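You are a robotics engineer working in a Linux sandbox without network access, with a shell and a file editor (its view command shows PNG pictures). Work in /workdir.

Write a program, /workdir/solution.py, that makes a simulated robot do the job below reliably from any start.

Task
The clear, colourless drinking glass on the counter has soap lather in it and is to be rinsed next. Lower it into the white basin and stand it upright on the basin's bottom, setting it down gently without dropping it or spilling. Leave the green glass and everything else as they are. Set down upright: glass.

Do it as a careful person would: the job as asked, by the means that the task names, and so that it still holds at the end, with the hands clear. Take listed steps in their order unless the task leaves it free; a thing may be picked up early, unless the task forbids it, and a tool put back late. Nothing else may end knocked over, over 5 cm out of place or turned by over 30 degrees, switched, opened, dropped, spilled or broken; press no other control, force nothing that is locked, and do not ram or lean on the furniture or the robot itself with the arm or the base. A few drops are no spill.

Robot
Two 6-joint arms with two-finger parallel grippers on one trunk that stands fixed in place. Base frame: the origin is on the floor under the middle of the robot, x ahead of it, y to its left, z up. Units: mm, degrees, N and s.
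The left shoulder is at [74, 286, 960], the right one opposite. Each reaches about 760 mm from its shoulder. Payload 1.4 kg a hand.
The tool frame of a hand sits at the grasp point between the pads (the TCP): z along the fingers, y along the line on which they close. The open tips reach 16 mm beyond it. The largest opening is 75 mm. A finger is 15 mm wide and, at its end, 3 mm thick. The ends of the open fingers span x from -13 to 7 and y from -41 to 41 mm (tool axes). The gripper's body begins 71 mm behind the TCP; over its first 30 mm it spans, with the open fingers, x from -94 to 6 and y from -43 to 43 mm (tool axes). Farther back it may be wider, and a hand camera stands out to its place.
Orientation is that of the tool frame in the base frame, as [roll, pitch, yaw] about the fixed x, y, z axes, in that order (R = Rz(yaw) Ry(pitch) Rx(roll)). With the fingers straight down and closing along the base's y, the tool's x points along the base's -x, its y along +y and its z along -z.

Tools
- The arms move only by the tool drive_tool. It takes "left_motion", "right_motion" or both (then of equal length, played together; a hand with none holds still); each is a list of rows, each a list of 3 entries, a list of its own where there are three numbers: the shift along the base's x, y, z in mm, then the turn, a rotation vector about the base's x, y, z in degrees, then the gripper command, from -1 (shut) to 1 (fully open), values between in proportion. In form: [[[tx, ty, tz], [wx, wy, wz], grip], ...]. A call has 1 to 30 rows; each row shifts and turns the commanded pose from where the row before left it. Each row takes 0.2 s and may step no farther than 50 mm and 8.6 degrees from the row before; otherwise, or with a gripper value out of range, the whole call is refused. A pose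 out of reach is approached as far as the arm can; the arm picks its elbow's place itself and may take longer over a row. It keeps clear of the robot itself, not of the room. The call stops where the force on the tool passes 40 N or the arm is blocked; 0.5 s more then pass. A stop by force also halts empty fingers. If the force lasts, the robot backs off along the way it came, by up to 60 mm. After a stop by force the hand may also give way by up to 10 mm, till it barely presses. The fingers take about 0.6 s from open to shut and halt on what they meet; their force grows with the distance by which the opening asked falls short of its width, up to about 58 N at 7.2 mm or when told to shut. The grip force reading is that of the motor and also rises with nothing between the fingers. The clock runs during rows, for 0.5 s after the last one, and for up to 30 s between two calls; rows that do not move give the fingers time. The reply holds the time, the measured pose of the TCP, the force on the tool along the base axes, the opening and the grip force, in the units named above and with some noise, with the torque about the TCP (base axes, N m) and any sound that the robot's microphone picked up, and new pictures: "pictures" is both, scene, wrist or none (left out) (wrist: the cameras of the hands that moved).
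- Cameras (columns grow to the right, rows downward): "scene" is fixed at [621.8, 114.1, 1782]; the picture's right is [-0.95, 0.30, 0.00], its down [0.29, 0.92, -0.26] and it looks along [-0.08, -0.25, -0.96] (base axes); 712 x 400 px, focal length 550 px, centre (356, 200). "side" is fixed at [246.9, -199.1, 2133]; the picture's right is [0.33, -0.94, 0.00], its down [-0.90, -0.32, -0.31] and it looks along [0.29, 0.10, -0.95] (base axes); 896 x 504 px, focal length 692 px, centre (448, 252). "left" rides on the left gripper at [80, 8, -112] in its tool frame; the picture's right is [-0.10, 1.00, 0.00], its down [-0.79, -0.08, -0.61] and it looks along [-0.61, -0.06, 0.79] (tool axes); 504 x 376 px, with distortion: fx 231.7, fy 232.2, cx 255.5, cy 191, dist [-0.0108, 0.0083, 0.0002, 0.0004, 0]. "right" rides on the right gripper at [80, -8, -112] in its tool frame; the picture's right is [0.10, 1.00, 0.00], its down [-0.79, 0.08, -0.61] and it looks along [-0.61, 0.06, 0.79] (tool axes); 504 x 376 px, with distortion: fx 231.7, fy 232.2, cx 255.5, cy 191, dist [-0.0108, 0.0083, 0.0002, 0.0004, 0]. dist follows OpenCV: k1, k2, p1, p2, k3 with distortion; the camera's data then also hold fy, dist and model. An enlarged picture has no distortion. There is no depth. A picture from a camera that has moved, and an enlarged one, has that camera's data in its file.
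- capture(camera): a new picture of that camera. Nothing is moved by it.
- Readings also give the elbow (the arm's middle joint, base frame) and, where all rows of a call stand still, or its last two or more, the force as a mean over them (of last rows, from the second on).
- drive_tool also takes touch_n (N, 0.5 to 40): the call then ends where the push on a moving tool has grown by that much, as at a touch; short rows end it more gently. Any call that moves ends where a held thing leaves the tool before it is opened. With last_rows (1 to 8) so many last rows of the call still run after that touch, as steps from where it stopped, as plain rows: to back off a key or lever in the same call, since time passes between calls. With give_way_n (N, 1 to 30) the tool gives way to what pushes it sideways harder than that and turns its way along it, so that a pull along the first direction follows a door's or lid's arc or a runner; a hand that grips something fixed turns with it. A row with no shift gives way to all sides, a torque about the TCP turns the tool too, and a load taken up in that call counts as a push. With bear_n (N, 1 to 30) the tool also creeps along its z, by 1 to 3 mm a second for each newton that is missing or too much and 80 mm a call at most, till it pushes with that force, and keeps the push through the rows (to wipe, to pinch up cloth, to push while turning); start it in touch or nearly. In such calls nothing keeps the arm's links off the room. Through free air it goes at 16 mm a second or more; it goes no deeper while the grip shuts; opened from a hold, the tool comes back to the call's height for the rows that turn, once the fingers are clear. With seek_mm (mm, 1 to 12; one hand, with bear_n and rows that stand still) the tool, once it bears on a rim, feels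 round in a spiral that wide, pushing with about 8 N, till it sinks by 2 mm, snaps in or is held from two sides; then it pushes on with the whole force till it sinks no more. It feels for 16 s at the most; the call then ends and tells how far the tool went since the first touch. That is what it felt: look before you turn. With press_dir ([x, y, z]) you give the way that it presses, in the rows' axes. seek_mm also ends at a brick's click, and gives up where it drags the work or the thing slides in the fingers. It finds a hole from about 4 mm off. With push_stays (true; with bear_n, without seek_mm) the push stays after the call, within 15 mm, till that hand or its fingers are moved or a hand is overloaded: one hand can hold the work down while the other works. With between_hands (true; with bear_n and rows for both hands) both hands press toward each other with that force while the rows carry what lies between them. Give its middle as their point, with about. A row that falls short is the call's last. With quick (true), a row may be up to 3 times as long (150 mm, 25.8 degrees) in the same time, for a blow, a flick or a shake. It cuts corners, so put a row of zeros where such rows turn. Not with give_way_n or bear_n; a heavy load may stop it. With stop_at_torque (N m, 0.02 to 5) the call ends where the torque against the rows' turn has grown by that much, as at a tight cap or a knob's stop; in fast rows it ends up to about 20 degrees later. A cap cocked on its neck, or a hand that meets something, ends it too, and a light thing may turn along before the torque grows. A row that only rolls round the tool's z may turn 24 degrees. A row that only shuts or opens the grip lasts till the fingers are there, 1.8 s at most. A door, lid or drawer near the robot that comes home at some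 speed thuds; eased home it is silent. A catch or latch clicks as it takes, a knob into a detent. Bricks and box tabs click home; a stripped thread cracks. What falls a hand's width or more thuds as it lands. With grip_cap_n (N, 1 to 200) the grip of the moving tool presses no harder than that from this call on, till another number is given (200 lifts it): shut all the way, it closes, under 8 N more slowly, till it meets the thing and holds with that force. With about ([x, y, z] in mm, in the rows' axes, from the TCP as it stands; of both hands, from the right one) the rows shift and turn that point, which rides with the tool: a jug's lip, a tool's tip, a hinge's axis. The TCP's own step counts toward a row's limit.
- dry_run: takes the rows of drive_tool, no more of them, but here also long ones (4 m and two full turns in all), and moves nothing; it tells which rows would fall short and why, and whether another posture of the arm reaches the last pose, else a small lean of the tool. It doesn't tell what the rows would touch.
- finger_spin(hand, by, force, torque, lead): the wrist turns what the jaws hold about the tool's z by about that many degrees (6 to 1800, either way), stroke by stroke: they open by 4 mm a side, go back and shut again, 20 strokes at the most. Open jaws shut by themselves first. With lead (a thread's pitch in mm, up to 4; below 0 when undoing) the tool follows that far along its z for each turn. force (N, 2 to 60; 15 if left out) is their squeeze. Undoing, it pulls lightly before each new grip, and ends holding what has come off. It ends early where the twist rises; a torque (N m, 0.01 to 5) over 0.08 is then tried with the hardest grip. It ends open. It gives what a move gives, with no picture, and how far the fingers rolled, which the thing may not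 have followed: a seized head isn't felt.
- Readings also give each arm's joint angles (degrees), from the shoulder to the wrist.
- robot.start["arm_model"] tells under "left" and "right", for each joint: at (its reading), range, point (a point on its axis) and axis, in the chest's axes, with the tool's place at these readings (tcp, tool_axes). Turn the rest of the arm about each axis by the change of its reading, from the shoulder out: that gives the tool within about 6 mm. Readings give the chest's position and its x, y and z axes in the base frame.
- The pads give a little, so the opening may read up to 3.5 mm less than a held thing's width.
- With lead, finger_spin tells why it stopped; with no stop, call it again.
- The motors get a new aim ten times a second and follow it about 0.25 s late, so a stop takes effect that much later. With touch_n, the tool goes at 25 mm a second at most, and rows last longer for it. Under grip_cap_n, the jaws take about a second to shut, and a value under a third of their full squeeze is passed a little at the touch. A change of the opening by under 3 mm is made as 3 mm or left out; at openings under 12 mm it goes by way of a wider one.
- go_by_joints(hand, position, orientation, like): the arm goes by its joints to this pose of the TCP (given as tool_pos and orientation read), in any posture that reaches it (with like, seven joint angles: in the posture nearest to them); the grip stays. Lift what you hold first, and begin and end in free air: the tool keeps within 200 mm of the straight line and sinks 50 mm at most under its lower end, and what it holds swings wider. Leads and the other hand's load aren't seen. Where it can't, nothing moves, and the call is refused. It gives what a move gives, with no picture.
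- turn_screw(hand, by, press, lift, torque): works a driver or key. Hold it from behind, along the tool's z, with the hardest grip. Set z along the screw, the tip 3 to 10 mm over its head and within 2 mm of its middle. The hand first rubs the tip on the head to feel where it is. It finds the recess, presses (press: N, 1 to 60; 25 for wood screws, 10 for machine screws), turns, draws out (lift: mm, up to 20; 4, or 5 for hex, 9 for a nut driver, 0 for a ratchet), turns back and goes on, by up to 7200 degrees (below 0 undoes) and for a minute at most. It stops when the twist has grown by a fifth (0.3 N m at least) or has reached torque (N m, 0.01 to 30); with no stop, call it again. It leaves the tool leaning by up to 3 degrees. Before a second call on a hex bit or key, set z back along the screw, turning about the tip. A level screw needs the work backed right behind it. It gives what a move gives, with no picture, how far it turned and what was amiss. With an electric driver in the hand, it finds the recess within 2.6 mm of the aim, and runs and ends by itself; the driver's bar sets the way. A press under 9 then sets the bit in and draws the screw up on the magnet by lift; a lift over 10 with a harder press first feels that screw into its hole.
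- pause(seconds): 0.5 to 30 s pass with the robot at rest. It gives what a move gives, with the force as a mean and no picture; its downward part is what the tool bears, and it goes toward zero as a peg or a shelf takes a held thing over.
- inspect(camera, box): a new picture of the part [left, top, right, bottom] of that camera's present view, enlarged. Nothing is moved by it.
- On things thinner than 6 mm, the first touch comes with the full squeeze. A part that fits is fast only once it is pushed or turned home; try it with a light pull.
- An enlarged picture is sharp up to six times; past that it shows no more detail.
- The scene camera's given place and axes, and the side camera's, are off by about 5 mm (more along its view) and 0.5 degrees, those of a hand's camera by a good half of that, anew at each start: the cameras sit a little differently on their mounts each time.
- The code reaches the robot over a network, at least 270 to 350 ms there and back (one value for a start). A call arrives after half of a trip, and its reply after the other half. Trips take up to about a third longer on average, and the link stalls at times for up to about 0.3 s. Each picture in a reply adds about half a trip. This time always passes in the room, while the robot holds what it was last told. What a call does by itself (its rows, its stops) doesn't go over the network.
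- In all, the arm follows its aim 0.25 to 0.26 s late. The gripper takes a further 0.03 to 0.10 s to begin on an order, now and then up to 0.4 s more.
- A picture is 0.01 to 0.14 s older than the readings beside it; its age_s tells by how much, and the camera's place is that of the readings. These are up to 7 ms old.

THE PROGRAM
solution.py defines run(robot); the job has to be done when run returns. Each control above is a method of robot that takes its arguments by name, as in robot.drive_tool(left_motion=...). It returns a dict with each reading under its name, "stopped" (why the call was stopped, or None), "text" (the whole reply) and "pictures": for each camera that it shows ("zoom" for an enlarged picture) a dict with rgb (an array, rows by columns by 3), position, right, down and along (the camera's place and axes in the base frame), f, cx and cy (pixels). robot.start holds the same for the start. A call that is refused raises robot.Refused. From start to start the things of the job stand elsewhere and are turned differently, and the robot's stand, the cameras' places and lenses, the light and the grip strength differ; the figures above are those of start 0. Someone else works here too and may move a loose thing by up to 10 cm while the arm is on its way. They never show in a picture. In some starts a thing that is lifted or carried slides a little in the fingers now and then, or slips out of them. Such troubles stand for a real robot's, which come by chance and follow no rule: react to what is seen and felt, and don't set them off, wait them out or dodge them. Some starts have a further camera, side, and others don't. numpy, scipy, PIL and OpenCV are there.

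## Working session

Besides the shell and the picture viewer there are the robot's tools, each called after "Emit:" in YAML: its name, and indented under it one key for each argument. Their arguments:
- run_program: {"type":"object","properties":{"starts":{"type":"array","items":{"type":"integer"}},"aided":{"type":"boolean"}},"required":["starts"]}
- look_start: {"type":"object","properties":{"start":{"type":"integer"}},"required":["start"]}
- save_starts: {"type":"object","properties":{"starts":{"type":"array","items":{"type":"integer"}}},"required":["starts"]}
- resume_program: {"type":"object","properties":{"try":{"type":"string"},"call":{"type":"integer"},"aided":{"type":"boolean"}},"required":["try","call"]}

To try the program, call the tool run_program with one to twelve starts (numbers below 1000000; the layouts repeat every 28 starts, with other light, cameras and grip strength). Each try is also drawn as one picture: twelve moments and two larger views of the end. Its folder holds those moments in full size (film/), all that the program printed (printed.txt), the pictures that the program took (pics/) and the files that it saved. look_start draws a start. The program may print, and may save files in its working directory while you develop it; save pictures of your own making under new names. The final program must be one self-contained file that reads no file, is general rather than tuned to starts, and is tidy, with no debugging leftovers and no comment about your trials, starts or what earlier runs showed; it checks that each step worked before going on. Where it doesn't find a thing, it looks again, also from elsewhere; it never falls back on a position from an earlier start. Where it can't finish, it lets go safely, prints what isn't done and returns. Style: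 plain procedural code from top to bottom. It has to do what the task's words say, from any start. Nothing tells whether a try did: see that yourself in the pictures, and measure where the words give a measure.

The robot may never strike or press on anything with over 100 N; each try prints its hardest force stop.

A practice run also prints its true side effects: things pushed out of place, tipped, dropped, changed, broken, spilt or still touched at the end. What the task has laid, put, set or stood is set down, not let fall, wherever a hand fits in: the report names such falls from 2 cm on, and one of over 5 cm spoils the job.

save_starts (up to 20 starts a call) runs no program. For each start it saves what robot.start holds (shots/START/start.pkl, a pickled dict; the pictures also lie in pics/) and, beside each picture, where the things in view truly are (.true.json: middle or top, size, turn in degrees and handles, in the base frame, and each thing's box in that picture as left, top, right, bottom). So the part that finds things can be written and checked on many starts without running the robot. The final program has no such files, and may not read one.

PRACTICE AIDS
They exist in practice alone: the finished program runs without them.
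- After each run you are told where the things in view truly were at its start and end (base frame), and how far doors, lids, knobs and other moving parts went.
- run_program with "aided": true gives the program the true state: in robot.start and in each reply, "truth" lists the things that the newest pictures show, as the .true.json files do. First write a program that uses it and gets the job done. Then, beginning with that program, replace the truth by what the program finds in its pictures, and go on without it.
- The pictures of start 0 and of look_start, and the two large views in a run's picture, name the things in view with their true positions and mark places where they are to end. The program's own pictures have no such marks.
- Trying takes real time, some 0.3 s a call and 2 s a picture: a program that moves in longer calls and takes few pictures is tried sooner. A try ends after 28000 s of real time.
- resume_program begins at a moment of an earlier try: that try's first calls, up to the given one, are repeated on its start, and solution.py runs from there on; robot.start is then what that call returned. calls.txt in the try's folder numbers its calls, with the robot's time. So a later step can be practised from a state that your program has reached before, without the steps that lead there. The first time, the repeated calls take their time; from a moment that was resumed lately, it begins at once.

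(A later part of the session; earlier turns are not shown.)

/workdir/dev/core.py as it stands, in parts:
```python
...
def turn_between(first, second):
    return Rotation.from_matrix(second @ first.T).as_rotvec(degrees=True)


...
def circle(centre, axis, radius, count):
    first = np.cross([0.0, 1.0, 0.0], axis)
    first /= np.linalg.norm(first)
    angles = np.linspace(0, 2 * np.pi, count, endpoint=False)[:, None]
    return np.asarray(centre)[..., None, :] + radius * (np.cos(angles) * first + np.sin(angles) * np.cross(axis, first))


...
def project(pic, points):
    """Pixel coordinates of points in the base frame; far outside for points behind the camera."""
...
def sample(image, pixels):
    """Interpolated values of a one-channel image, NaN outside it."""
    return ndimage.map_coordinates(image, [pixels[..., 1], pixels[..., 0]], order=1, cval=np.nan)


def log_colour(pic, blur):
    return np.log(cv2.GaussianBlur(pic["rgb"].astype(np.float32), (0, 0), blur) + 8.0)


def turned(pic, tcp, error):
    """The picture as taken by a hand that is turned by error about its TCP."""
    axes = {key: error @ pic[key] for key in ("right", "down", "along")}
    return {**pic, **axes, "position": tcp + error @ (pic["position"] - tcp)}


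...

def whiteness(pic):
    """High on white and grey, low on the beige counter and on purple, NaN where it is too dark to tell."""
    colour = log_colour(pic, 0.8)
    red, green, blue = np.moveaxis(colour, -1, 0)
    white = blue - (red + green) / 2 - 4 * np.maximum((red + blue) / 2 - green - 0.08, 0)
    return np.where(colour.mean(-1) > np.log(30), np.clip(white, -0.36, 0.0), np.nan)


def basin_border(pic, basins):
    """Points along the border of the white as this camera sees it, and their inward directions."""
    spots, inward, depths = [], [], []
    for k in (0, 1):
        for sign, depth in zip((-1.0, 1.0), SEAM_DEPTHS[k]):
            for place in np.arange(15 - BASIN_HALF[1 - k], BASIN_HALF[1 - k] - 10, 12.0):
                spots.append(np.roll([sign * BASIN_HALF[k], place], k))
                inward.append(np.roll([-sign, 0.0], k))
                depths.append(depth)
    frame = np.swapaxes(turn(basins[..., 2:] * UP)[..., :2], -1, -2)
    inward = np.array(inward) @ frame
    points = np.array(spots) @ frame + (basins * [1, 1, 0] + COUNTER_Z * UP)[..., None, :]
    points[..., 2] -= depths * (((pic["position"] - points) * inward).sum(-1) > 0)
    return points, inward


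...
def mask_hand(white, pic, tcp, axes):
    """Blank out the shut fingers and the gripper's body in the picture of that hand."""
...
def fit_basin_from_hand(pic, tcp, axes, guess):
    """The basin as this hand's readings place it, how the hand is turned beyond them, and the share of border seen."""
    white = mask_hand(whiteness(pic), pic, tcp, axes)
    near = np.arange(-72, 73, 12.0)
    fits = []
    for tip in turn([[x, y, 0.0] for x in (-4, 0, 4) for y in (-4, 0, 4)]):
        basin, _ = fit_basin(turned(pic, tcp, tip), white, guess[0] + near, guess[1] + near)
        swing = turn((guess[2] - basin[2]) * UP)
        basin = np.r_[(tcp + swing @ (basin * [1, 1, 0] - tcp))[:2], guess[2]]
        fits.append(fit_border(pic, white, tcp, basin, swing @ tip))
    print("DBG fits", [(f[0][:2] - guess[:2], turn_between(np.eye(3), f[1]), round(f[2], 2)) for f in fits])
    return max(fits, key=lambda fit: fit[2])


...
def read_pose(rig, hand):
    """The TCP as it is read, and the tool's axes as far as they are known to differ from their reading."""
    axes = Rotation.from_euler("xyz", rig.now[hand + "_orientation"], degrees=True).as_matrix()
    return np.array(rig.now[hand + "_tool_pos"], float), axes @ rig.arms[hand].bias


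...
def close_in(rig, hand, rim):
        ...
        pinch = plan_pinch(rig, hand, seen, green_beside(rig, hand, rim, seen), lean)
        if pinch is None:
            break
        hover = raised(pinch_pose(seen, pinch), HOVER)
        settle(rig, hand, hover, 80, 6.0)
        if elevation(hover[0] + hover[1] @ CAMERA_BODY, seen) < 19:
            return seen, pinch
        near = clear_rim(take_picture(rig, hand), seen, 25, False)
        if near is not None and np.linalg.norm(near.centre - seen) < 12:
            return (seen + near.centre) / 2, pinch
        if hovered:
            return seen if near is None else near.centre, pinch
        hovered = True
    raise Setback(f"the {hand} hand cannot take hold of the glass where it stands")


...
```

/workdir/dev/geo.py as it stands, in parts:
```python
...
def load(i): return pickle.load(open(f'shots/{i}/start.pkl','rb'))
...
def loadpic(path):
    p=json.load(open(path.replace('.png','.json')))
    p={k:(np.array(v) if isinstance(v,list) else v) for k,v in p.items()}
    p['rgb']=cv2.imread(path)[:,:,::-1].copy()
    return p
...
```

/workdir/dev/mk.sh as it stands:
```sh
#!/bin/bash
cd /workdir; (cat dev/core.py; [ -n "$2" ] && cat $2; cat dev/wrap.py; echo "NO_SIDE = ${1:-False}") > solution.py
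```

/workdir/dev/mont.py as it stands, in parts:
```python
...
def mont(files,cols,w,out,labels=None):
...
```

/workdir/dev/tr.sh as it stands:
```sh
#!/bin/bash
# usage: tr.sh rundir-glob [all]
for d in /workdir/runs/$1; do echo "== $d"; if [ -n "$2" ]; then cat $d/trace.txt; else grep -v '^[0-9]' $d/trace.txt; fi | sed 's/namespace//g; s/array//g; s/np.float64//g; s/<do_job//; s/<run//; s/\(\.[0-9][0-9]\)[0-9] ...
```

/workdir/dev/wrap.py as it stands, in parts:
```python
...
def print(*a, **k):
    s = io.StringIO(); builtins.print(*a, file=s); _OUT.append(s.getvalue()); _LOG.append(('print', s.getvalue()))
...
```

Emit:
run_program:
  starts: [200,201,202,203,204,205,206,207,208,209,210,211]

```text
start 200: the program ran to its end; ended at 142 s after 60 calls; force stops 0; side effects: none; picture: runs/019_start200/film.png
truly, at the start (base frame, mm): glass middle [593.0, -364.0, 862.0], turned 106.0 degrees; basin middle [667.0, 103.0, 719.0], turned -90.0 degrees; microfibre cloth middle [534.0, -227.0, 827.0], its own corners [[467.0, -148.0, 821.0], [465.0, -161.0, 823.0], [461.0, -159.0, 827.0], [472.0, -151.0, 831.0]], 27% lying open; notice card middle [477.0, -420.0, 820.0], turned -90.0 degrees; glass middle [686.0, -191.0, 857.0], turned -80.0 degrees
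truly, at the end (base frame, mm): glass middle [672.0, 162.0, 720.0], turned 172.0 degrees; basin middle [667.0, 103.0, 719.0], turned -90.0 degrees; notice card middle [477.0, -420.0, 820.0], turned -90.0 degrees; microfibre cloth middle [534.0, -227.0, 827.0], its own corners [[467.0, -148.0, 821.0], [465.0, -161.0, 823.0], [461.0, -159.0, 827.0], [472.0, -151.0, 831.0]], 27% lying open
truly, parts that move: drain stopper turns from 0 (shut) to 90 (open) degrees: 90 at the start, 90 to 90 on the way, 90 at the end; tap lever turns from 0 (shut) to 25 (open) degrees: -0 at the start, -0 to -0 on the way, -0 at the end; temperature lever turns from -45 (shut) to 45 (open) degrees: -3 at the start, -3 to -3 on the way, -3 at the end; socket lid turns from 0 (shut) to 100 (open) degrees: -0 at the start, -0 to -0 on the way, -0 at the end; foam soap pump slides from 0 (shut) to 15 (open) mm: -0 at the start, -0 to -0 on the way, -0 at the end
The clear glass stands upright in the basin.

start 201: the program ran to its end; ended at 138 s after 60 calls; force stops 0; side effects: none; picture: runs/019_start201/film.png
truly, at the start (base frame, mm): glass middle [674.0, -388.0, 862.0], turned 160.0 degrees; basin middle [667.0, 54.0, 719.0], turned -90.0 degrees; microfibre cloth middle [534.0, -277.0, 827.0], its own corners [[467.0, -198.0, 821.0], [465.0, -211.0, 823.0], [461.0, -209.0, 827.0], [472.0, -201.0, 831.0]], 27% lying open; notice card middle [477.0, -470.0, 820.0], turned -90.0 degrees; glass middle [686.0, -241.0, 857.0], turned -80.0 degrees
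truly, at the end (base frame, mm): glass middle [678.0, 105.0, 720.0], turned -163.0 degrees; basin middle [667.0, 54.0, 719.0], turned -90.0 degrees; microfibre cloth middle [534.0, -277.0, 827.0], its own corners [[467.0, -198.0, 821.0], [465.0, -211.0, 823.0], [461.0, -209.0, 827.0], [472.0, -201.0, 831.0]], 27% lying open; notice card middle [477.0, -470.0, 820.0], turned -90.0 degrees; white lid middle [585.0, 595.0, 1030.0], turned -60.0 degrees; water bottle middle [585.0, 595.0, 926.0], turned -60.0 degrees
truly, parts that move: drain stopper turns from 0 (shut) to 90 (open) degrees: 90 at the start, 90 to 90 on the way, 90 at the end; tap lever turns from 0 (shut) to 25 (open) degrees: -0 at the start, -0 to -0 on the way, -0 at the end; temperature lever turns from -45 (shut) to 45 (open) degrees: -3 at the start, -3 to -3 on the way, -3 at the end; foam soap pump slides from 0 (shut) to 15 (open) mm: -0 at the start, -0 to -0 on the way, -0 at the end; socket lid turns from 0 (shut) to 100 (open) degrees: -0 at the start, -0 to -0 on the way, -0 at the end; left cupboard door turns from 0 (shut) to 90 (open) degrees: 0 at the start, 0 to 0 on the way, 0 at the end
The clear glass stands upright in the basin.

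start 202: the program ran to its end; ended at 140 s after 61 calls; force stops 0; side effects: none; picture: runs/019_start202/film.png
truly, at the start (base frame, mm): glass middle [633.0, -399.0, 862.0], turned 172.0 degrees; basin middle [667.0, 103.0, 719.0], turned -90.0 degrees; microfibre cloth middle [534.0, -227.0, 827.0], its own corners [[467.0, -148.0, 821.0], [465.0, -161.0, 823.0], [461.0, -159.0, 827.0], [472.0, -151.0, 831.0]], 27% lying open; notice card middle [477.0, -420.0, 820.0], turned -90.0 degrees; glass middle [686.0, -191.0, 857.0], turned -80.0 degrees
truly, at the end (base frame, mm): glass middle [679.0, 148.0, 720.0], turned -155.0 degrees; basin middle [667.0, 103.0, 719.0], turned -90.0 degrees; notice card middle [477.0, -420.0, 820.0], turned -90.0 degrees; microfibre cloth middle [534.0, -227.0, 827.0], its own corners [[467.0, -148.0, 821.0], [465.0, -161.0, 823.0], [461.0, -159.0, 827.0], [472.0, -151.0, 831.0]], 27% lying open
truly, parts that move: drain stopper turns from 0 (shut) to 90 (open) degrees: 90 at the start, 90 to 90 on the way, 90 at the end; tap lever turns from 0 (shut) to 25 (open) degrees: -0 at the start, -0 to -0 on the way, -0 at the end; temperature lever turns from -45 (shut) to 45 (open) degrees: -3 at the start, -3 to -3 on the way, -3 at the end; socket lid turns from 0 (shut) to 100 (open) degrees: -0 at the start, -0 to -0 on the way, -0 at the end; foam soap pump slides from 0 (shut) to 15 (open) mm: -0 at the start, -0 to -0 on the way, -0 at the end; left cupboard door turns from 0 (shut) to 90 (open) degrees: 0 at the start, 0 to 0 on the way, 0 at the end
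The clear glass stands upright in the basin.

start 203: the program ran to its end; ended at 149 s after 67 calls; force stops 0; side effects: none; picture: runs/019_start203/film.png
truly, at the start (base frame, mm): glass middle [702.0, -357.0, 862.0], turned 35.0 degrees; basin middle [667.0, 103.0, 719.0], turned -90.0 degrees; microfibre cloth middle [534.0, -227.0, 827.0], its own corners [[467.0, -148.0, 821.0], [465.0, -161.0, 823.0], [461.0, -159.0, 827.0], [472.0, -151.0, 831.0]], 27% lying open; notice card middle [477.0, -420.0, 820.0], turned -90.0 degrees; glass middle [686.0, -167.0, 857.0], turned -80.0 degrees
truly, at the end (base frame, mm): glass middle [683.0, 158.0, 721.0], turned 75.0 degrees; basin middle [667.0, 103.0, 719.0], turned -90.0 degrees; notice card middle [477.0, -420.0, 820.0], turned -90.0 degrees; microfibre cloth middle [534.0, -227.0, 827.0], its own corners [[467.0, -148.0, 821.0], [465.0, -161.0, 823.0], [461.0, -159.0, 827.0], [472.0, -151.0, 831.0]], 27% lying open
truly, parts that move: drain stopper turns from 0 (shut) to 90 (open) degrees: 90 at the start, 90 to 90 on the way, 90 at the end; tap lever turns from 0 (shut) to 25 (open) degrees: -0 at the start, -0 to -0 on the way, -0 at the end; temperature lever turns from -45 (shut) to 45 (open) degrees: -3 at the start, -3 to -3 on the way, -3 at the end; socket lid turns from 0 (shut) to 100 (open) degrees: -0 at the start, -0 to -0 on the way, -0 at the end; foam soap pump slides from 0 (shut) to 15 (open) mm: -0 at the start, -0 to -0 on the way, -0 at the end; left cupboard door turns from 0 (shut) to 90 (open) degrees: 0 at the start, 0 to 0 on the way, 0 at the end
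The clear glass stands upright in the basin.

start 204: the program ran to its end; ended at 144 s after 64 calls; force stops 0; side effects: none; picture: runs/019_start204/film.png
truly, at the start (base frame, mm): glass middle [698.0, -329.0, 862.0], turned -130.0 degrees; basin middle [667.0, 103.0, 719.0], turned -90.0 degrees; microfibre cloth middle [534.0, -227.0, 827.0], its own corners [[467.0, -148.0, 821.0], [465.0, -161.0, 823.0], [461.0, -159.0, 827.0], [472.0, -151.0, 831.0]], 27% lying open; notice card middle [477.0, -420.0, 820.0], turned -90.0 degrees; glass middle [686.0, -166.0, 857.0], turned -80.0 degrees
truly, at the end (base frame, mm): glass middle [669.0, 152.0, 719.0], turned -115.0 degrees; basin middle [667.0, 103.0, 719.0], turned -90.0 degrees; notice card middle [477.0, -420.0, 820.0], turned -90.0 degrees; microfibre cloth middle [534.0, -227.0, 827.0], its own corners [[467.0, -148.0, 821.0], [465.0, -161.0, 823.0], [461.0, -159.0, 827.0], [472.0, -151.0, 831.0]], 27% lying open
truly, parts that move: drain stopper turns from 0 (shut) to 90 (open) degrees: 90 at the start, 90 to 90 on the way, 90 at the end; tap lever turns from 0 (shut) to 25 (open) degrees: -0 at the start, -0 to -0 on the way, -0 at the end; temperature lever turns from -45 (shut) to 45 (open) degrees: -3 at the start, -3 to -3 on the way, -3 at the end; socket lid turns from 0 (shut) to 100 (open) degrees: -0 at the start, -0 to -0 on the way, -0 at the end; foam soap pump slides from 0 (shut) to 15 (open) mm: -0 at the start, -0 to -0 on the way, -0 at the end; left cupboard door turns from 0 (shut) to 90 (open) degrees: 0 at the start, 0 to 0 on the way, 0 at the end
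The clear glass stands upright in the basin.

start 205: the program ran to its end; ended at 139 s after 60 calls; force stops 0; side effects: none; picture: runs/019_start205/film.png
truly, at the start (base frame, mm): glass middle [593.0, -377.0, 862.0], turned 101.0 degrees; basin middle [667.0, 103.0, 719.0], turned -90.0 degrees; microfibre cloth middle [534.0, -227.0, 827.0], its own corners [[467.0, -148.0, 821.0], [465.0, -161.0, 823.0], [461.0, -159.0, 827.0], [472.0, -151.0, 831.0]], 27% lying open; notice card middle [477.0, -420.0, 820.0], turned -90.0 degrees; glass middle [686.0, -191.0, 857.0], turned -80.0 degrees
truly, at the end (base frame, mm): glass middle [673.0, 152.0, 719.0], turned 140.0 degrees; basin middle [667.0, 103.0, 719.0], turned -90.0 degrees; notice card middle [477.0, -420.0, 820.0], turned -90.0 degrees; microfibre cloth middle [534.0, -227.0, 827.0], its own corners [[467.0, -148.0, 821.0], [465.0, -161.0, 823.0], [461.0, -159.0, 827.0], [472.0, -151.0, 831.0]], 27% lying open
truly, parts that move: drain stopper turns from 0 (shut) to 90 (open) degrees: 90 at the start, 90 to 90 on the way, 90 at the end; tap lever turns from 0 (shut) to 25 (open) degrees: -0 at the start, -0 to -0 on the way, -0 at the end; temperature lever turns from -45 (shut) to 45 (open) degrees: -3 at the start, -3 to -3 on the way, -3 at the end; socket lid turns from 0 (shut) to 100 (open) degrees: -0 at the start, -0 to -0 on the way, -0 at the end; foam soap pump slides from 0 (shut) to 15 (open) mm: -0 at the start, -0 to -0 on the way, -0 at the end; left cupboard door turns from 0 (shut) to 90 (open) degrees: 0 at the start, 0 to 0 on the way, 0 at the end
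The clear glass stands upright in the basin.

start 206: the program ran to its end; ended at 151 s after 66 calls; force stops 0; side effects: none; picture: runs/019_start206/film.png
truly, at the start (base frame, mm): glass middle [674.0, -334.0, 862.0], turned 126.0 degrees; basin middle [667.0, 103.0, 719.0], turned -90.0 degrees; microfibre cloth middle [534.0, -227.0, 827.0], its own corners [[467.0, -148.0, 821.0], [465.0, -161.0, 823.0], [461.0, -159.0, 827.0], [472.0, -151.0, 831.0]], 27% lying open; notice card middle [477.0, -420.0, 820.0], turned -90.0 degrees; glass middle [686.0, -168.0, 857.0], turned -80.0 degrees
truly, at the end (base frame, mm): glass middle [683.0, 150.0, 720.0], turned 172.0 degrees; basin middle [667.0, 103.0, 719.0], turned -90.0 degrees; notice card middle [477.0, -420.0, 820.0], turned -90.0 degrees; microfibre cloth middle [534.0, -227.0, 827.0], its own corners [[467.0, -148.0, 821.0], [465.0, -161.0, 823.0], [461.0, -159.0, 827.0], [472.0, -151.0, 831.0]], 27% lying open
truly, parts that move: drain stopper turns from 0 (shut) to 90 (open) degrees: 90 at the start, 90 to 90 on the way, 90 at the end; tap lever turns from 0 (shut) to 25 (open) degrees: -0 at the start, -0 to -0 on the way, -0 at the end; temperature lever turns from -45 (shut) to 45 (open) degrees: -3 at the start, -3 to -3 on the way, -3 at the end; foam soap pump slides from 0 (shut) to 15 (open) mm: -0 at the start, -0 to -0 on the way, -0 at the end; socket lid turns from 0 (shut) to 100 (open) degrees: -0 at the start, -0 to -0 on the way, -0 at the end; left cupboard door turns from 0 (shut) to 90 (open) degrees: 0 at the start, 0 to 0 on the way, 0 at the end
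The clear glass stands upright in the basin.

start 207: the program ran to its end; ended at 139 s after 61 calls; force stops 0; side effects: none; picture: runs/019_start207/film.png
truly, at the start (base frame, mm): glass middle [666.0, -378.0, 862.0], turned 0.0 degrees; basin middle [667.0, 53.0, 719.0], turned -90.0 degrees; microfibre cloth middle [534.0, -277.0, 827.0], its own corners [[467.0, -198.0, 821.0], [465.0, -211.0, 823.0], [461.0, -209.0, 827.0], [472.0, -201.0, 831.0]], 27% lying open; notice card middle [477.0, -470.0, 820.0], turned -90.0 degrees; glass middle [686.0, -228.0, 857.0], turned -80.0 degrees
truly, at the end (base frame, mm): glass middle [675.0, 90.0, 719.0], turned 34.0 degrees; basin middle [667.0, 53.0, 719.0], turned -90.0 degrees; microfibre cloth middle [534.0, -277.0, 827.0], its own corners [[467.0, -198.0, 821.0], [465.0, -211.0, 823.0], [461.0, -209.0, 827.0], [472.0, -201.0, 831.0]], 27% lying open; notice card middle [477.0, -470.0, 820.0], turned -90.0 degrees; white lid middle [585.0, 595.0, 1030.0], turned -60.0 degrees; water bottle middle [585.0, 595.0, 926.0], turned -60.0 degrees
truly, parts that move: drain stopper turns from 0 (shut) to 90 (open) degrees: 90 at the start, 90 to 90 on the way, 90 at the end; tap lever turns from 0 (shut) to 25 (open) degrees: -0 at the start, -0 to -0 on the way, -0 at the end; temperature lever turns from -45 (shut) to 45 (open) degrees: -3 at the start, -3 to -3 on the way, -3 at the end; foam soap pump slides from 0 (shut) to 15 (open) mm: -0 at the start, -0 to -0 on the way, -0 at the end; socket lid turns from 0 (shut) to 100 (open) degrees: -0 at the start, -0 to -0 on the way, -0 at the end; left cupboard door turns from 0 (shut) to 90 (open) degrees: 0 at the start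, 0 to 0 on the way, 0 at the end
The clear glass stands upright in the basin.

start 208: the program ran to its end; ended at 138 s after 60 calls; force stops 0; side effects: none; picture: runs/019_start208/film.png
truly, at the start (base frame, mm): glass middle [643.0, -379.0, 862.0], turned 69.0 degrees; basin middle [667.0, 103.0, 719.0], turned -90.0 degrees; microfibre cloth middle [534.0, -227.0, 827.0], its own corners [[467.0, -148.0, 821.0], [465.0, -161.0, 823.0], [461.0, -159.0, 827.0], [472.0, -151.0, 831.0]], 27% lying open; notice card middle [477.0, -420.0, 820.0], turned -90.0 degrees; glass middle [686.0, -166.0, 857.0], turned -80.0 degrees
truly, at the end (base frame, mm): glass middle [671.0, 146.0, 719.0], turned 118.0 degrees; basin middle [667.0, 103.0, 719.0], turned -90.0 degrees; notice card middle [477.0, -420.0, 820.0], turned -90.0 degrees; microfibre cloth middle [534.0, -227.0, 827.0], its own corners [[467.0, -148.0, 821.0], [465.0, -161.0, 823.0], [461.0, -159.0, 827.0], [472.0, -151.0, 831.0]], 27% lying open
truly, parts that move: drain stopper turns from 0 (shut) to 90 (open) degrees: 90 at the start, 90 to 90 on the way, 90 at the end; tap lever turns from 0 (shut) to 25 (open) degrees: -0 at the start, -0 to -0 on the way, -0 at the end; temperature lever turns from -45 (shut) to 45 (open) degrees: -3 at the start, -3 to -3 on the way, -3 at the end; socket lid turns from 0 (shut) to 100 (open) degrees: -0 at the start, -0 to -0 on the way, -0 at the end; foam soap pump slides from 0 (shut) to 15 (open) mm: -0 at the start, -0 to -0 on the way, -0 at the end
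The clear glass stands upright in the basin.

start 209: the program ran to its end; ended at 141 s after 60 calls; force stops 0; side effects: none; picture: runs/019_start209/film.png
truly, at the start (base frame, mm): glass middle [659.0, -356.0, 862.0], turned -173.0 degrees; basin middle [667.0, 103.0, 719.0], turned -90.0 degrees; microfibre cloth middle [534.0, -227.0, 827.0], its own corners [[467.0, -148.0, 821.0], [465.0, -161.0, 823.0], [461.0, -159.0, 827.0], [472.0, -151.0, 831.0]], 27% lying open; notice card middle [477.0, -420.0, 820.0], turned -90.0 degrees; glass middle [686.0, -191.0, 857.0], turned -80.0 degrees
truly, at the end (base frame, mm): glass middle [678.0, 146.0, 720.0], turned -144.0 degrees; basin middle [667.0, 103.0, 719.0], turned -90.0 degrees; notice card middle [477.0, -420.0, 820.0], turned -90.0 degrees; microfibre cloth middle [534.0, -227.0, 827.0], its own corners [[467.0, -148.0, 821.0], [465.0, -161.0, 823.0], [461.0, -159.0, 827.0], [472.0, -151.0, 831.0]], 27% lying open
truly, parts that move: drain stopper turns from 0 (shut) to 90 (open) degrees: 90 at the start, 90 to 90 on the way, 90 at the end; tap lever turns from 0 (shut) to 25 (open) degrees: -0 at the start, -0 to -0 on the way, -0 at the end; temperature lever turns from -45 (shut) to 45 (open) degrees: -3 at the start, -3 to -3 on the way, -3 at the end; socket lid turns from 0 (shut) to 100 (open) degrees: -0 at the start, -0 to -0 on the way, -0 at the end; foam soap pump slides from 0 (shut) to 15 (open) mm: -0 at the start, -0 to -0 on the way, -0 at the end; left cupboard door turns from 0 (shut) to 90 (open) degrees: 0 at the start, 0 to 0 on the way, 0 at the end
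The clear glass stands upright in the basin.

start 210: the program ran to its end; ended at 134 s after 59 calls; force stops 0; side effects: none; picture: runs/019_start210/film.png
truly, at the start (base frame, mm): glass middle [585.0, -367.0, 862.0], turned 91.0 degrees; basin middle [667.0, 103.0, 719.0], turned -90.0 degrees; microfibre cloth middle [534.0, -227.0, 827.0], its own corners [[467.0, -148.0, 821.0], [465.0, -161.0, 823.0], [461.0, -159.0, 827.0], [472.0, -151.0, 831.0]], 27% lying open; notice card middle [477.0, -420.0, 820.0], turned -90.0 degrees; glass middle [686.0, -168.0, 857.0], turned -80.0 degrees
truly, at the end (base frame, mm): glass middle [670.0, 152.0, 719.0], turned 139.0 degrees; basin middle [667.0, 103.0, 719.0], turned -90.0 degrees; notice card middle [477.0, -420.0, 820.0], turned -90.0 degrees; microfibre cloth middle [534.0, -227.0, 827.0], its own corners [[467.0, -148.0, 821.0], [465.0, -161.0, 823.0], [461.0, -159.0, 827.0], [472.0, -151.0, 831.0]], 27% lying open
truly, parts that move: drain stopper turns from 0 (shut) to 90 (open) degrees: 90 at the start, 90 to 90 on the way, 90 at the end; tap lever turns from 0 (shut) to 25 (open) degrees: -0 at the start, -0 to -0 on the way, -0 at the end; temperature lever turns from -45 (shut) to 45 (open) degrees: -3 at the start, -3 to -3 on the way, -3 at the end; socket lid turns from 0 (shut) to 100 (open) degrees: -0 at the start, -0 to -0 on the way, -0 at the end; foam soap pump slides from 0 (shut) to 15 (open) mm: -0 at the start, -0 to -0 on the way, -0 at the end; left cupboard door turns from 0 (shut) to 90 (open) degrees: 0 at the start, 0 to 0 on the way, 0 at the end
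The clear glass stands upright in the basin.

start 211: the program ran to its end; ended at 151 s after 64 calls; force stops 0; side effects: none; picture: runs/019_start211/film.png
truly, at the start (base frame, mm): glass middle [695.0, -380.0, 862.0], turned -160.0 degrees; basin middle [717.0, 103.0, 719.0], turned -90.0 degrees; microfibre cloth middle [584.0, -227.0, 827.0], its own corners [[517.0, -148.0, 821.0], [515.0, -161.0, 823.0], [511.0, -159.0, 827.0], [522.0, -151.0, 831.0]], 27% lying open; notice card middle [527.0, -420.0, 820.0], turned -90.0 degrees
truly, at the end (base frame, mm): glass middle [728.0, 149.0, 720.0], turned -136.0 degrees; basin middle [717.0, 103.0, 719.0], turned -90.0 degrees; notice card middle [527.0, -420.0, 820.0], turned -90.0 degrees; microfibre cloth middle [584.0, -227.0, 827.0], its own corners [[517.0, -148.0, 821.0], [515.0, -161.0, 823.0], [511.0, -159.0, 827.0], [522.0, -151.0, 831.0]], 27% lying open
truly, parts that move: drain stopper turns from 0 (shut) to 90 (open) degrees: 90 at the start, 90 to 90 on the way, 90 at the end; socket lid turns from 0 (shut) to 100 (open) degrees: -0 at the start, -0 to -0 on the way, -0 at the end; foam soap pump slides from 0 (shut) to 15 (open) mm: -0 at the start, -0 to -0 on the way, -0 at the end; tap lever turns from 0 (shut) to 25 (open) degrees: -0 at the start, -0 to -0 on the way, -0 at the end; temperature lever turns from -45 (shut) to 45 (open) degrees: -3 at the start, -3 to -3 on the way, -3 at the end
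The clear glass stands upright in the basin.
```

```bash
cd /workdir; python3 dev/au.py '019*' | cut -c1-200; for d in runs/019*; do echo -n "${d#runs/019_start}: "; grep "DBG see" $d/trace.txt | python3 -c "
import sys,re,numpy as np
for l in sys.stdin:
    a,b=[np.array(x.split(),float) for x in re.findall(r'\[([^\]]*)\]',l)]
    print(l.split()[2][0],np.round(b-a).astype(int),end=' ')
print()"; done
```

```text
200 | R w6.5>6.2 | L w6.5>6.2 | cov 97 97 94 96 94 72 97 100 70 100 rest 7.5 0.89 sl 42 b 0.77
201 | R w8.3>8.1 | L w6.2>6.0 | cov 96 96 96 96 77 71 96 99 73 100 rest 3.0 0.79 sl 45 b 0.74
202 | R w6.8>6.6 | L w8.2>7.9 | cov 100 100 100 95 91 71 97 100 70 100 rest 6.90 -0.1 sl 42 b 0.74
203 | R w9.6>9.6 | L w5.8>5.5 | cov 100 100 100 97 81 97 100 79 100 rest 2.19 -1.1 sl 51 b 0.74
204 | R w8.5>8.3 | L w7.0>6.8 | cov 100 100 94 92 74 70 94 100 82 100 rest 6.10 -0.3 sl 48 b 0.72
205 | R w7.3>7.0 | L w6.3>5.9 | cov 93 94 94 95 91 66 96 100 77 100 rest 4.20 1.89 sl 42 b 0.77
206 | R w6.8>6.5 | L w5.6>5.6 | cov 100 100 100 100 77 67 100 97 77 100 96 79 100 rest 3.09 1.89 sl 42 45 b 0.51
207 | R w6.1>6.1 | L w6.5>6.3 | cov 100 100 99 87 78 77 94 93 75 100 rest 6.5 -0.3 sl 42 b 0.69
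208 | R w7.7>7.4 | L w6.4>6.1 | cov 100 100 97 94 92 78 94 99 77 100 rest 6.30 0.69 sl 42 b 0.70
209 | R w6.4>5.8 | L w6.7>6.4 | cov 100 66 94 96 85 76 96 100 75 100 rest 9.5 0.60 sl 42 b 0.68
210 | R w6.1>5.8 | L w6.4>6.1 | cov 100 71 94 90 91 71 90 97 75 100 rest 6.70 -0.1 sl 42 b 0.78
211 | R w8.0>7.8 | L w9.1>8.0 | cov 100 100 93 95 77 62 95 92 100 rest 5.10 2.30 sl 48 b 0.72
200: r [13  1  9] l [ 5 -1 -4] 
201: r [ 5 -1  2] l [0 1 5] 
202: r [ -2   2 -10] l [-5  4  0] 
203: r [  4  -6 -11] l [-5 14  3] 
204: r [-9 10 -5] l [8 3 7] 
205: r [  6 -10   7] l [-2  2  5] 
206: r [-1 -2  4] l [ 4 -1  2] l [4 1 2] 
207: r [-4  3  6] l [  0 -15  20] 
208: r [8 7 2] l [-2 -3 12] 
209: r [-3 -4  4] l [ 6 -6  2] 
210: r [ 7 -3  6] l [ 6 -4  9] 
211: r [2 6 2] l [ 7 -5  6] 
```

```bash
cd /workdir && dev/tr.sh 019_start206 all | sed -n 1,12p | cut -c1-700; dev/tr.sh 019_start206 all | awk '/let_go/{f=1} f' | sed -n 4,26p | cut -c1-170; grep "DBG fits" runs/019_start206/trace.txt | cut -c1-900
```

```text
== /workdir/runs/019_start206
1 inspect side []
rings [(1, ([ 675.3, -332.4, 904.4]), ([0.1, 0.4]), 0)] 38.7 [100]
rings [(1, ([ 668.2, -360.2, 845.3]), ([0.1, 0.1]), 0)] 41.5 [100 23 20]
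2 inspect side []
rings [(1, ([ 688.3, -164.6, 899.7]), ([-0.1, 0. ]), 0.44)] 41.5 [100 30 28]
3 t9 l set_opening<measure_basin<find_basin 6 [269.3 48.2 991.5] Fz 0.0 w 0.0 el 80.0 [] 
4 t12 l move<travel<measure_basin 8 [ 463.2 115. 1001. ] Fz -4.1 w 0.0 el 57.6 [] 
5 capture left []
fits [(([ 10.7, -28.5]), ([-1.3, -0.7, -3.2]), 0.31), (([ 10. , -21.1]), ([-0.2, -0.4, -2.6]), 0.44), (([ 11.2, -21.4]), ([-0.8, -0.4, -2.4]), 0.48), (([ 9.5, -25.9]), ([-0.6, -0. , -3.4]), 
basin [661. 114. 0.] [672. 97.2 0. ] 0.51
plan 10 60 -62.0 45 26.80 48
33 t80 r move<travel<step_aside 19 [ 265.9 -300.5 1000. ] Fz 1.6 w 44.0 el 105.9 [] 
34 t83 l set_opening<close_in<take_glass 5 [264.2 299.3 999.7] Fz 0.2 w 44.0 el 104.6 [] 
plan 10 60 -62.0 45 26.80 48
pinch left -47.0 slope=45 -1 0.0
35 t87 l move<travel<close_in 17 [442. 185.8 995.3] Fz -1.7 w 44.0 el 100.9 [] 
36 inspect side []
rings [(1, ([ 688.3, -164.5, 900.1]), ([ 0., -0.]), 0.45)] 41.5 [99 35 29]
37 capture left []
rings [(0.97, ([470.4, 153.8, 905.4]), ([0.1, 1.3]), 0)] 38.7 [97 97 96 96 96 95 95 95 88 75]
see left want [467. 157.2 903. ] got [470.7 155.8 904.8]
plan 10 60 -62.0 45 26.80 48
pinch left -47.0 slope=45 -1 0.0
38 t93 l move<settle<close_in 6 [445.8 129.6 935.2] Fz 1.4 w 44.0 el 117.1 [] 
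39 capture left []
rings [(0.77, ([460.6, 158.5, 912.4]), ([1.3, 2.9]), 0)] 38.7 [76 68 61 57 48 39 35 35 30 28]
plan 10 60 -62.0 45 26.80 48
pinch left -47.0 slope=45 -1 0.0
40 t97 l move<travel<close_in 5 [ 440.6 187.6 1000.1] Fz -3.1 w 44.0 el 102.2 [] 
41 inspect side []
rings [(1, ([ 688.3, -164.3, 900.8]), ([ 0., -0.]), 0.46)] 41.5 [99 33 31]
42 capture left []
rings [(0.96, ([471.1, 158.2, 904.5]), ([-0.1, -0.2]), 0)] 38.7 [96 96 95 95 94 62 53 49 46 42]
see left want [467. 157.2 903. ] got [470.9 157.8 904.6]
DBG fits [(array([ 10.7, -28.5]), array([-1.3, -0.7, -3.2]), 0.31), (array([ 10. , -21.1]), array([-0.2, -0.4, -2.6]), 0.44), (array([ 11.2, -21.4]), array([-0.8, -0.4, -2.4]), 0.48), (array([  9.5, -25.9]), array([-0.6, -0. , -3.4]), 0.44), (array([ 10.5, -21.9]), array([-1.2, -0.1, -2.7]), 0.51), (array([ 11. , -16.8]), array([-0.7, -0.1, -2.3]), 0.52), (array([ 7.4, -1.4]), array([ 0.5,  0.3, -1.2]), 0.51), (array([9.3, 3.7]), array([ 0.8,  0.1, -0.7]), 0.47), (array([ 4.1, 20.5]), array([2.7, 0.9, 1. ]), 0.37)]
```

```bash
cd /workdir && ls runs/019_start206/pics | head -14; cat dev/mont.py | head -30; cat dev/bf2.py | head -60
```

```text
000_left.json
000_left.png
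000_right.json
000_right.png
000_scene.json
000_scene.png
000_side.json
000_side.png
001_zoom.json
001_zoom.png
002_zoom.json
002_zoom.png
006_left.json
006_left.png
import cv2,numpy as np,sys
def mont(files,cols,w,out,labels=None):
    ims=[]
    for k,f in enumerate(files):
        im=cv2.imread(f) if isinstance(f,str) else f
        im=cv2.resize(im,(w,int(im.shape[0]*w/im.shape[1])),interpolation=cv2.INTER_AREA if im.shape[1]>w else cv2.INTER_CUBIC)
        if labels: cv2.putText(im,str(labels[k]),(4,16),0,0.55,(0,255,255),1)
        ims.append(im)
    h=max(i.shape[0] for i in ims)
    ims=[cv2.copyMakeBorder(i,0,h-i.shape[0],0,0,0) for i in ims]
    while len(ims)%cols: ims.append(ims[0]*0)
    cv2.imwrite(out,np.vstack([np.hstack(ims[i:i+cols]) for i in range(0,len(ims),cols)]))
if __name__=='__main__':
    for k in range(3):
        r=list(range(k*12,k*12+12))
        mont([f'shots/{i}/pics/000_scene.png' for i in r],3,620,f'dev/m{k}.png',r)
import sys; sys.path.insert(0,'dev')
import core as c, geo, numpy as np, pickle, cv2, glob,re
from types import SimpleNamespace as S
from multiprocessing import Pool
np.set_printoptions(precision=0,suppress=True,linewidth=200)
c.print=lambda *a:None
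def one(d):
    rng=np.random.default_rng(1)
    f=[f for f in sorted(glob.glob(d+'/pics/*_left.png')) if '/000' not in f][0]
    pic=geo.loadpic(f)
    L=[l for l in pickle.load(open(d+'/log.pkl','rb')) if l[0]=='drive_tool']
    rig=S(now=L[1][2],arms={'left':S(bias=np.eye(3))}); tcp,axes=c.read_pose(rig,'left')
    guess=np.array([float(v) for v in re.findall(r'-?\d+\.?\d*',[l for l in open(d+'/trace.txt') if l.startswith('DBG basin [')][0])[:3]])
    b0,e0,s0=c.fit_basin_from_hand(pic,tcp,axes,guess)
    out=[]
    for k in range(3):
        e=rng.normal(size=3); e*=9/np.linalg.norm(e)
        E=c.turn(e).T@e0
        b,e1,s=c.fit_basin_from_hand(c.turned(pic,tcp,E),tcp,E@axes,guess+rng.normal(size=3)*[8,8,0])
        out.append(f"{np.linalg.norm(b-b0):.0f}/{np.linalg.norm(c.turn_between(e1@E,e0)):.1f}/{s:.2f}")
    return d[5:]+f' {s0:.2f} '+' '.join(out)
if __name__=='__main__':
    with Pool(2) as p:
        for l in p.map(one,sorted(glob.glob('runs/'+sys.argv[1]))): print(l)
```

```bash
cd /workdir && cat > dev/bv.py <<'EOF'
import sys; sys.path.insert(0,'dev')
import core as c, geo, numpy as np, pickle, cv2, glob,re
from mont import mont
from types import SimpleNamespace as S
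c.print=lambda *a:None
ims=[]
for d in sys.argv[1:]:
    d='runs/'+d
    f=[f for f in sorted(glob.glob(d+'/pics/*_left.png')) if '/000' not in f][0]
    pic=geo.loadpic(f)
    L=[l for l in pickle.load(open(d+'/log.pkl','rb')) if l[0]=='drive_tool']
    rig=S(now=L[1][2],arms={'left':S(bias=np.eye(3))}); tcp,axes=c.read_pose(rig,'left')
    guess=np.array([float(v) for v in re.findall(r'-?\d+\.?\d*',[l for l in open(d+'/trace.txt') if l.startswith('DBG basin [')][0])[:3]])
    b,e,s=c.fit_basin_from_hand(pic,tcp,axes,guess)
    p=c.turned(pic,tcp,e); pts,_=c.basin_border(p,b)
    im=pic['rgb'][:,:,::-1].copy()
    w=c.mask_hand(c.whiteness(pic),pic,tcp,axes); wi=cv2.cvtColor(np.nan_to_num((w+0.36)/0.36*255).astype(np.uint8),cv2.COLOR_GRAY2BGR); wi[np.isnan(w)]=(120,0,0)
    for q in c.project(p,pts): cv2.circle(wi,tuple(int(v) for v in q),1,(0,0,255),-1)
    ims+=[im,wi]; print(d,b,s)
mont(ims,2,504,'dev/o.png')
EOF
python3 dev/bv.py 019_start206 019_start209
```

```text
runs/019_start206 [672.01716562  97.21093532   0.        ] 0.5199946165084839
runs/019_start209 [671.04367951  91.4210245    0.        ] 0.6897912621498108
```

View /workdir/dev/o.png

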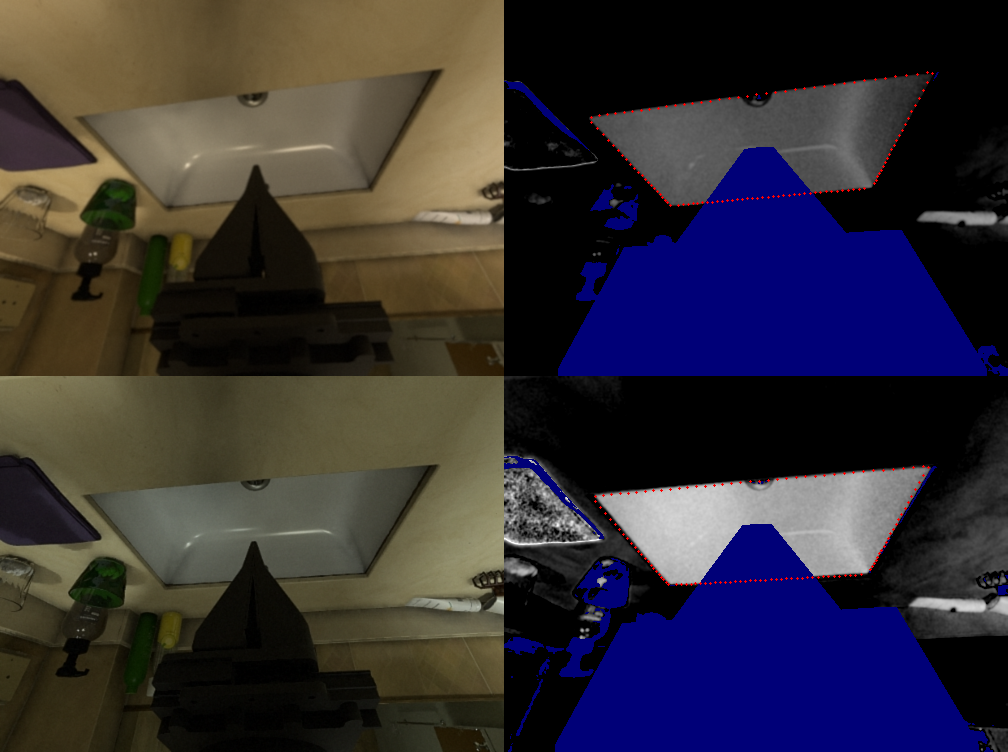

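```bash
cd /workdir && cat dev/geo.py | head -30; cat > dev/wl.py <<'EOF'
import sys; sys.path.insert(0,'dev')
import core as c, geo, numpy as np, pickle, cv2, glob,re,json
from types import SimpleNamespace as S
np.set_printoptions(precision=2,suppress=True,linewidth=200)
def raw(pic):
    colour=c.log_colour(pic,0.8); r,g,b=np.moveaxis(colour,-1,0)
    w=b-(r+g)/2-4*np.maximum((r+b)/2-g-0.08,0)
    return np.where(colour.mean(-1)>np.log(30),w,np.nan),colour.mean(-1)
def basin_of(n):
    return np.array([717. if n%28 in (15,18) else 667., 53. if n%28 in (2,5,11,27) else 103.,0])
items=[]
for d in sorted(glob.glob('shots/*')):
    n=int(d.split('/')[1])
    for cam in ('scene','side'):
        for f in glob.glob(f'{d}/pics/000_{cam}.png'): items.append((n,cam,f))
for d in sorted(glob.glob('runs/01[49]*')):
    n=int(d.split('start')[1])
    for cam in ('scene','side'):
        for f in glob.glob(f'{d}/pics/000_{cam}.png'): items.append((n,cam,f))
    items.append((n,'wrist',[f for f in sorted(glob.glob(d+'/pics/*_left.png')) if '/000' not in f][0]))
if __name__=='__main__':
    rows=[]
    for n,cam,f in items:
        pic=geo.loadpic(f); w,l=raw(pic); b=basin_of(n); pts,inw=c.basin_border(pic,b)
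        i=np.nanmedian(c.sample(w,c.project(pic,pts+30*inw))); o=np.nanmedian(c.sample(w,c.project(pic,pts-30*inw)))
        bright=w[l>np.percentile(l,70)]
        rows.append((cam,n,i,o,*np.nanpercentile(bright,[50,90,95])))
    for cam in ('scene','side','wrist'):
        R=np.array([r[1:] for r in rows if r[0]==cam])
        print(cam,len(R))
        for name,v in (('in',R[:,1]),('out',R[:,2]),('in-out',R[:,1]-R[:,2]),('in-p50',R[:,1]-R[:,3]),('out-p50',R[:,2]-R[:,3]),('in-p90',R[:,1]-R[:,4]),('in-p95',R[:,1]-R[:,5]),('out-p95',R[:,2]-R[:,5])):
            print('  ',name,np.percentile(v,[0,5,25,50,75,95,100]),int(R[np.argmin(v),0]),int(R[np.argmax(v),0]))
EOF
python3 dev/wl.py
```

```text
import pickle,json,numpy as np,cv2
from scipy.spatial.transform import Rotation as Rot
def load(i): return pickle.load(open(f'shots/{i}/start.pkl','rb'))
def truth(i):
    return json.load(open(f'shots/{i}/pics/000_side.true.json'))['things']
def loadpic(path):
    p=json.load(open(path.replace('.png','.json')))
    p={k:(np.array(v) if isinstance(v,list) else v) for k,v in p.items()}
    p['rgb']=cv2.imread(path)[:,:,::-1].copy()
    return p
def proj(p,P):
    d=np.asarray(P,float)-p['position']
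    z=d@p['along']; x=d@p['right']/z; y=d@p['down']/z
    if 'dist' in p:
        k1,k2,p1,p2,k3=p['dist']; r2=x*x+y*y; k=1+k1*r2+k2*r2*r2+k3*r2**3
        x,y=x*k+2*p1*x*y+p2*(r2+2*x*x),y*k+p1*(r2+2*y*y)+2*p2*x*y
    return np.stack([p['cx']+p['f']*x,p['cy']+p.get('fy',p['f'])*y],-1)
def rect(p,z,x0,x1,y0,y1,s=1.0):
    xs=np.arange(x1,x0,-s); ys=np.arange(y1,y0,-s)
    X,Y=np.meshgrid(xs,ys,indexing='ij')
    uv=proj(p,np.stack([X,Y,X*0+z],-1)).astype(np.float32)
    return cv2.remap(p['rgb'],uv[...,0],uv[...,1],cv2.INTER_CUBIC)
def ray(p,u,v):
    d=p['along']+p['right']*(u-p['cx'])/p['f']+p['down']*(v-p['cy'])/p.get('fy',p['f'])
    return d/np.linalg.norm(d)
scene 84
   in [-0.21 -0.18 -0.15 -0.13 -0.11 -0.07 -0.04] 106 37
   out [-0.51 -0.46 -0.42 -0.4  -0.37 -0.32 -0.3 ] 106 104
   in-out [0.21 0.23 0.25 0.26 0.28 0.29 0.29] 101 10
   in-p50 [0.   0.03 0.12 0.18 0.23 0.24 0.25] 2 10
   out-p50 [-0.24 -0.23 -0.12 -0.08 -0.05 -0.03 -0.01] 105 114
   in-p90 [-0.22 -0.16 -0.05 -0.02 -0.02 -0.01 -0.  ] 2 59
   in-p95 [-0.23 -0.19 -0.09 -0.04 -0.03 -0.02 -0.01] 2 6
   out-p95 [-0.47 -0.43 -0.34 -0.32 -0.29 -0.28 -0.25] 2 104
side 84
   in [-0.22 -0.18 -0.15 -0.13 -0.1  -0.07 -0.04] 107 23
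   out [-0.49 -0.43 -0.4  -0.38 -0.34 -0.32 -0.29] 209 15
   in-out [0.18 0.22 0.24 0.25 0.26 0.28 0.29] 27 35
   in-p50 [0.   0.03 0.12 0.15 0.17 0.21 0.24] 4 105
   out-p50 [-0.25 -0.23 -0.14 -0.1  -0.08 -0.06 -0.02] 114 27
   in-p90 [-0.22 -0.19 -0.09 -0.03 -0.02 -0.01 -0.  ] 114 101
   in-p95 [-0.24 -0.23 -0.16 -0.06 -0.04 -0.02 -0.01] 201 64
   out-p95 [-0.49 -0.47 -0.4  -0.32 -0.29 -0.27 -0.21] 114 27
wrist 24
   in [-0.24 -0.18 -0.16 -0.13 -0.1  -0.06 -0.05] 206 127
   out [-0.5  -0.44 -0.41 -0.37 -0.35 -0.28 -0.27] 206 208
   in-out [0.16 0.2  0.23 0.25 0.26 0.27 0.27] 208 101
   in-p50 [0.11 0.11 0.13 0.15 0.17 0.19 0.2 ] 208 209
   out-p50 [-0.14 -0.13 -0.11 -0.08 -0.06 -0.06 -0.04] 107 207
   in-p90 [-0.05 -0.05 -0.03 -0.02 -0.01 -0.01 -0.01] 200 107
   in-p95 [-0.06 -0.06 -0.04 -0.03 -0.02 -0.02 -0.02] 202 206
   out-p95 [-0.33 -0.32 -0.29 -0.28 -0.26 -0.24 -0.19] 202 208
```

```bash
cd /workdir && python3 - <<'EOF'
p='dev/core.py'
s=open(p).read()
def rep(a,b,n=1):
    global s
    assert s.count(a)==n,(s.count(a),a)
    s=s.replace(a,b)
i=s.index("def whiteness("); j=s.index("def basin_border(")
s=s[:i]+'''def whiteness(pic, close_up=False):
    """High on white and grey, low on the beige counter and on purple, NaN where it is too dark to tell.

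    In a close-up the whitest of the bright pixels belong to the basin, so they tell the camera's colour cast."""
    colour = log_colour(pic, 0.8)
    red, green, blue = np.moveaxis(colour, -1, 0)
    white, light = blue - (red + green) / 2 - 4 * np.maximum((red + blue) / 2 - green - 0.08, 0), colour.mean(-1)
    if close_up:
        white -= np.percentile(white[light >= np.percentile(light, 70)], 90) + 0.1
    return np.where(light > np.log(30), np.clip(white, -0.36, 0.0), np.nan)


'''+s[j:]
rep("mask_hand(whiteness(pic), pic, tcp, axes)","mask_hand(whiteness(pic, close_up=True), pic, tcp, axes)")
rep("""        if near is not None and np.linalg.norm(near.centre - seen) < 12:
            return (seen + near.centre) / 2, pinch
        if hovered:
            return seen if near is None else near.centre, pinch
""","""        if near is not None and (hovered or np.linalg.norm(near.centre - seen) < 15):
            return (seen + near.centre) / 2, pinch
        if hovered:
            return seen, pinch
""")
open(p,'w').write(s)
EOF
cat > dev/bf3.py <<'EOF'
import sys; sys.path.insert(0,'dev')
import core as c, core_v3 as o, geo, numpy as np, pickle, cv2, glob,re
from types import SimpleNamespace as S
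from multiprocessing import Pool
np.set_printoptions(precision=0,suppress=True,linewidth=200)
c.print=o.print=lambda *a:None
def one(d):
    n=int(d.split('start')[1])
    true=np.array([717. if n%28 in (15,18) else 667., 53. if n%28 in (2,5,11,27) else 103.])
    f=[f for f in sorted(glob.glob(d+'/pics/*_left.png')) if '/000' not in f][0]
    pic=geo.loadpic(f)
    L=[l for l in pickle.load(open(d+'/log.pkl','rb')) if l[0]=='drive_tool']
    rig=S(now=L[1][2],arms={'left':S(bias=np.eye(3))}); tcp,axes=c.read_pose(rig,'left')
    guess=np.array([float(v) for v in re.findall(r'-?\d+\.?\d*',[l for l in open(d+'/trace.txt') if l.startswith('DBG basin [')][0])[:3]])
    out=[]
    for m in (o,c):
        b,e,s=m.fit_basin_from_hand(pic,tcp,axes,guess)
        out.append(f"{b[:2]-true} {np.round(c.turn_between(np.eye(3),e),1).tolist()} {s:.2f}")
    return f'{n} g{guess[:2]-true} '+' | '.join(out)
if __name__=='__main__':
    with Pool(2) as p:
        for l in p.map(one,sorted(glob.glob('runs/'+sys.argv[1]))): print(l)
EOF
time python3 dev/bf3.py '01[49]*'
```

```text
100 g[-3. -8.] [-5. -5.] [0.1, 2.7, 2.2] 0.76 | [-5. -5.] [0.1, 2.7, 2.2] 0.76
101 g[-14.  -1.] [-2.  0.] [2.2, -0.8, -1.5] 0.78 | [-2.  0.] [2.2, -0.8, -1.5] 0.78
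102 g[-2. -3.] [11. 11.] [-4.8, -2.9, 4.3] 0.74 | [10. 11.] [-5.2, -2.6, 4.5] 0.75
103 g[-2.  1.] [-3. -8.] [-0.1, 2.4, 2.1] 0.77 | [-5. -4.] [0.7, 3.0, 2.3] 0.77
104 g[ -8. -11.] [ 3. -4.] [-2.2, -0.8, 0.0] 0.77 | [2. 6.] [-0.2, -0.5, 0.5] 0.77
105 g[8. 0.] [2. 4.] [-2.8, -0.6, 0.7] 0.78 | [2. 5.] [-2.9, -0.6, 0.8] 0.78
106 g[ 0. -5.] [-0.  0.] [-1.1, 1.6, 3.2] 0.77 | [-0. -0.] [-1.0, 1.7, 3.2] 0.77
107 g[3. 2.] [-5.  0.] [0.4, 1.4, -1.0] 0.78 | [-5.  2.] [0.7, 1.5, -0.8] 0.77
111 g[-7.  0.] [ -4. -13.] [0.2, 3.8, 1.4] 0.71 | [ -4. -10.] [0.6, 3.8, 1.6] 0.73
114 g[-1. -1.] [4. 4.] [0.2, -2.8, -0.4] 0.76 | [2. 5.] [0.3, -2.6, -0.4] 0.77
127 g[-4. -3.] [ -5. -10.] [-0.4, 0.4, 1.3] 0.74 | [-4. -9.] [-0.4, 0.3, 1.5] 0.74
130 g[-6.  7.] [6. 9.] [-5.5, -2.4, 4.0] 0.77 | [5. 8.] [-6.0, -2.3, 4.0] 0.76
200 g[-2.  2.] [-3.  6.] [-0.8, -1.7, -1.6] 0.78 | [-3.  1.] [-0.8, -1.6, -2.1] 0.78
201 g[15. -6.] [ 2. -1.] [0.6, 1.0, 0.6] 0.74 | [-3. -4.] [0.5, 1.8, 0.3] 0.75
202 g[ 4. -5.] [ 3. -8.] [-0.1, -0.1, 0.8] 0.75 | [ 2. -9.] [-0.1, 0.1, 0.7] 0.76
203 g[2. 0.] [-1. -3.] [1.1, 1.6, -4.3] 0.75 | [-2. -3.] [1.3, 1.8, -4.5] 0.75
204 g[ 2. -6.] [-6. -5.] [1.3, 1.7, 3.6] 0.73 | [ -4. -11.] [0.3, 1.3, 3.3] 0.74
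205 g[ 0. 10.] [-4. -1.] [2.2, -0.3, 0.6] 0.77 | [-4. -0.] [2.1, -0.2, 0.6] 0.78
206 g[-6. 11.] [ 5. -6.] [-0.7, -0.1, -2.3] 0.52 | [-1. 11.] [1.9, 0.7, -0.8] 0.79
207 g[ 0. -2.] [ -3. -19.] [3.5, 5.8, -3.0] 0.69 | [  0. -29.] [2.1, 4.7, -3.5] 0.70
208 g[ -6. -13.] [-3. -9.] [2.7, 2.6, 0.1] 0.71 | [-3. -9.] [2.7, 2.6, 0.0] 0.71
209 g[-1.  4.] [  4. -12.] [-1.7, 1.5, -0.6] 0.69 | [  4. -10.] [-1.6, 1.5, -0.5] 0.67
210 g[-8.  2.] [-4. -6.] [-0.9, 3.2, 2.6] 0.78 | [-4. -5.] [-0.6, 3.3, 2.6] 0.77
211 g[ 2. -8.] [-3. -0.] [1.4, 0.9, 1.6] 0.73 | [ 3. -7.] [0.4, -0.2, 1.1] 0.73
real	4m41.127s
user	8m38.147s
sys	0m22.056s
```

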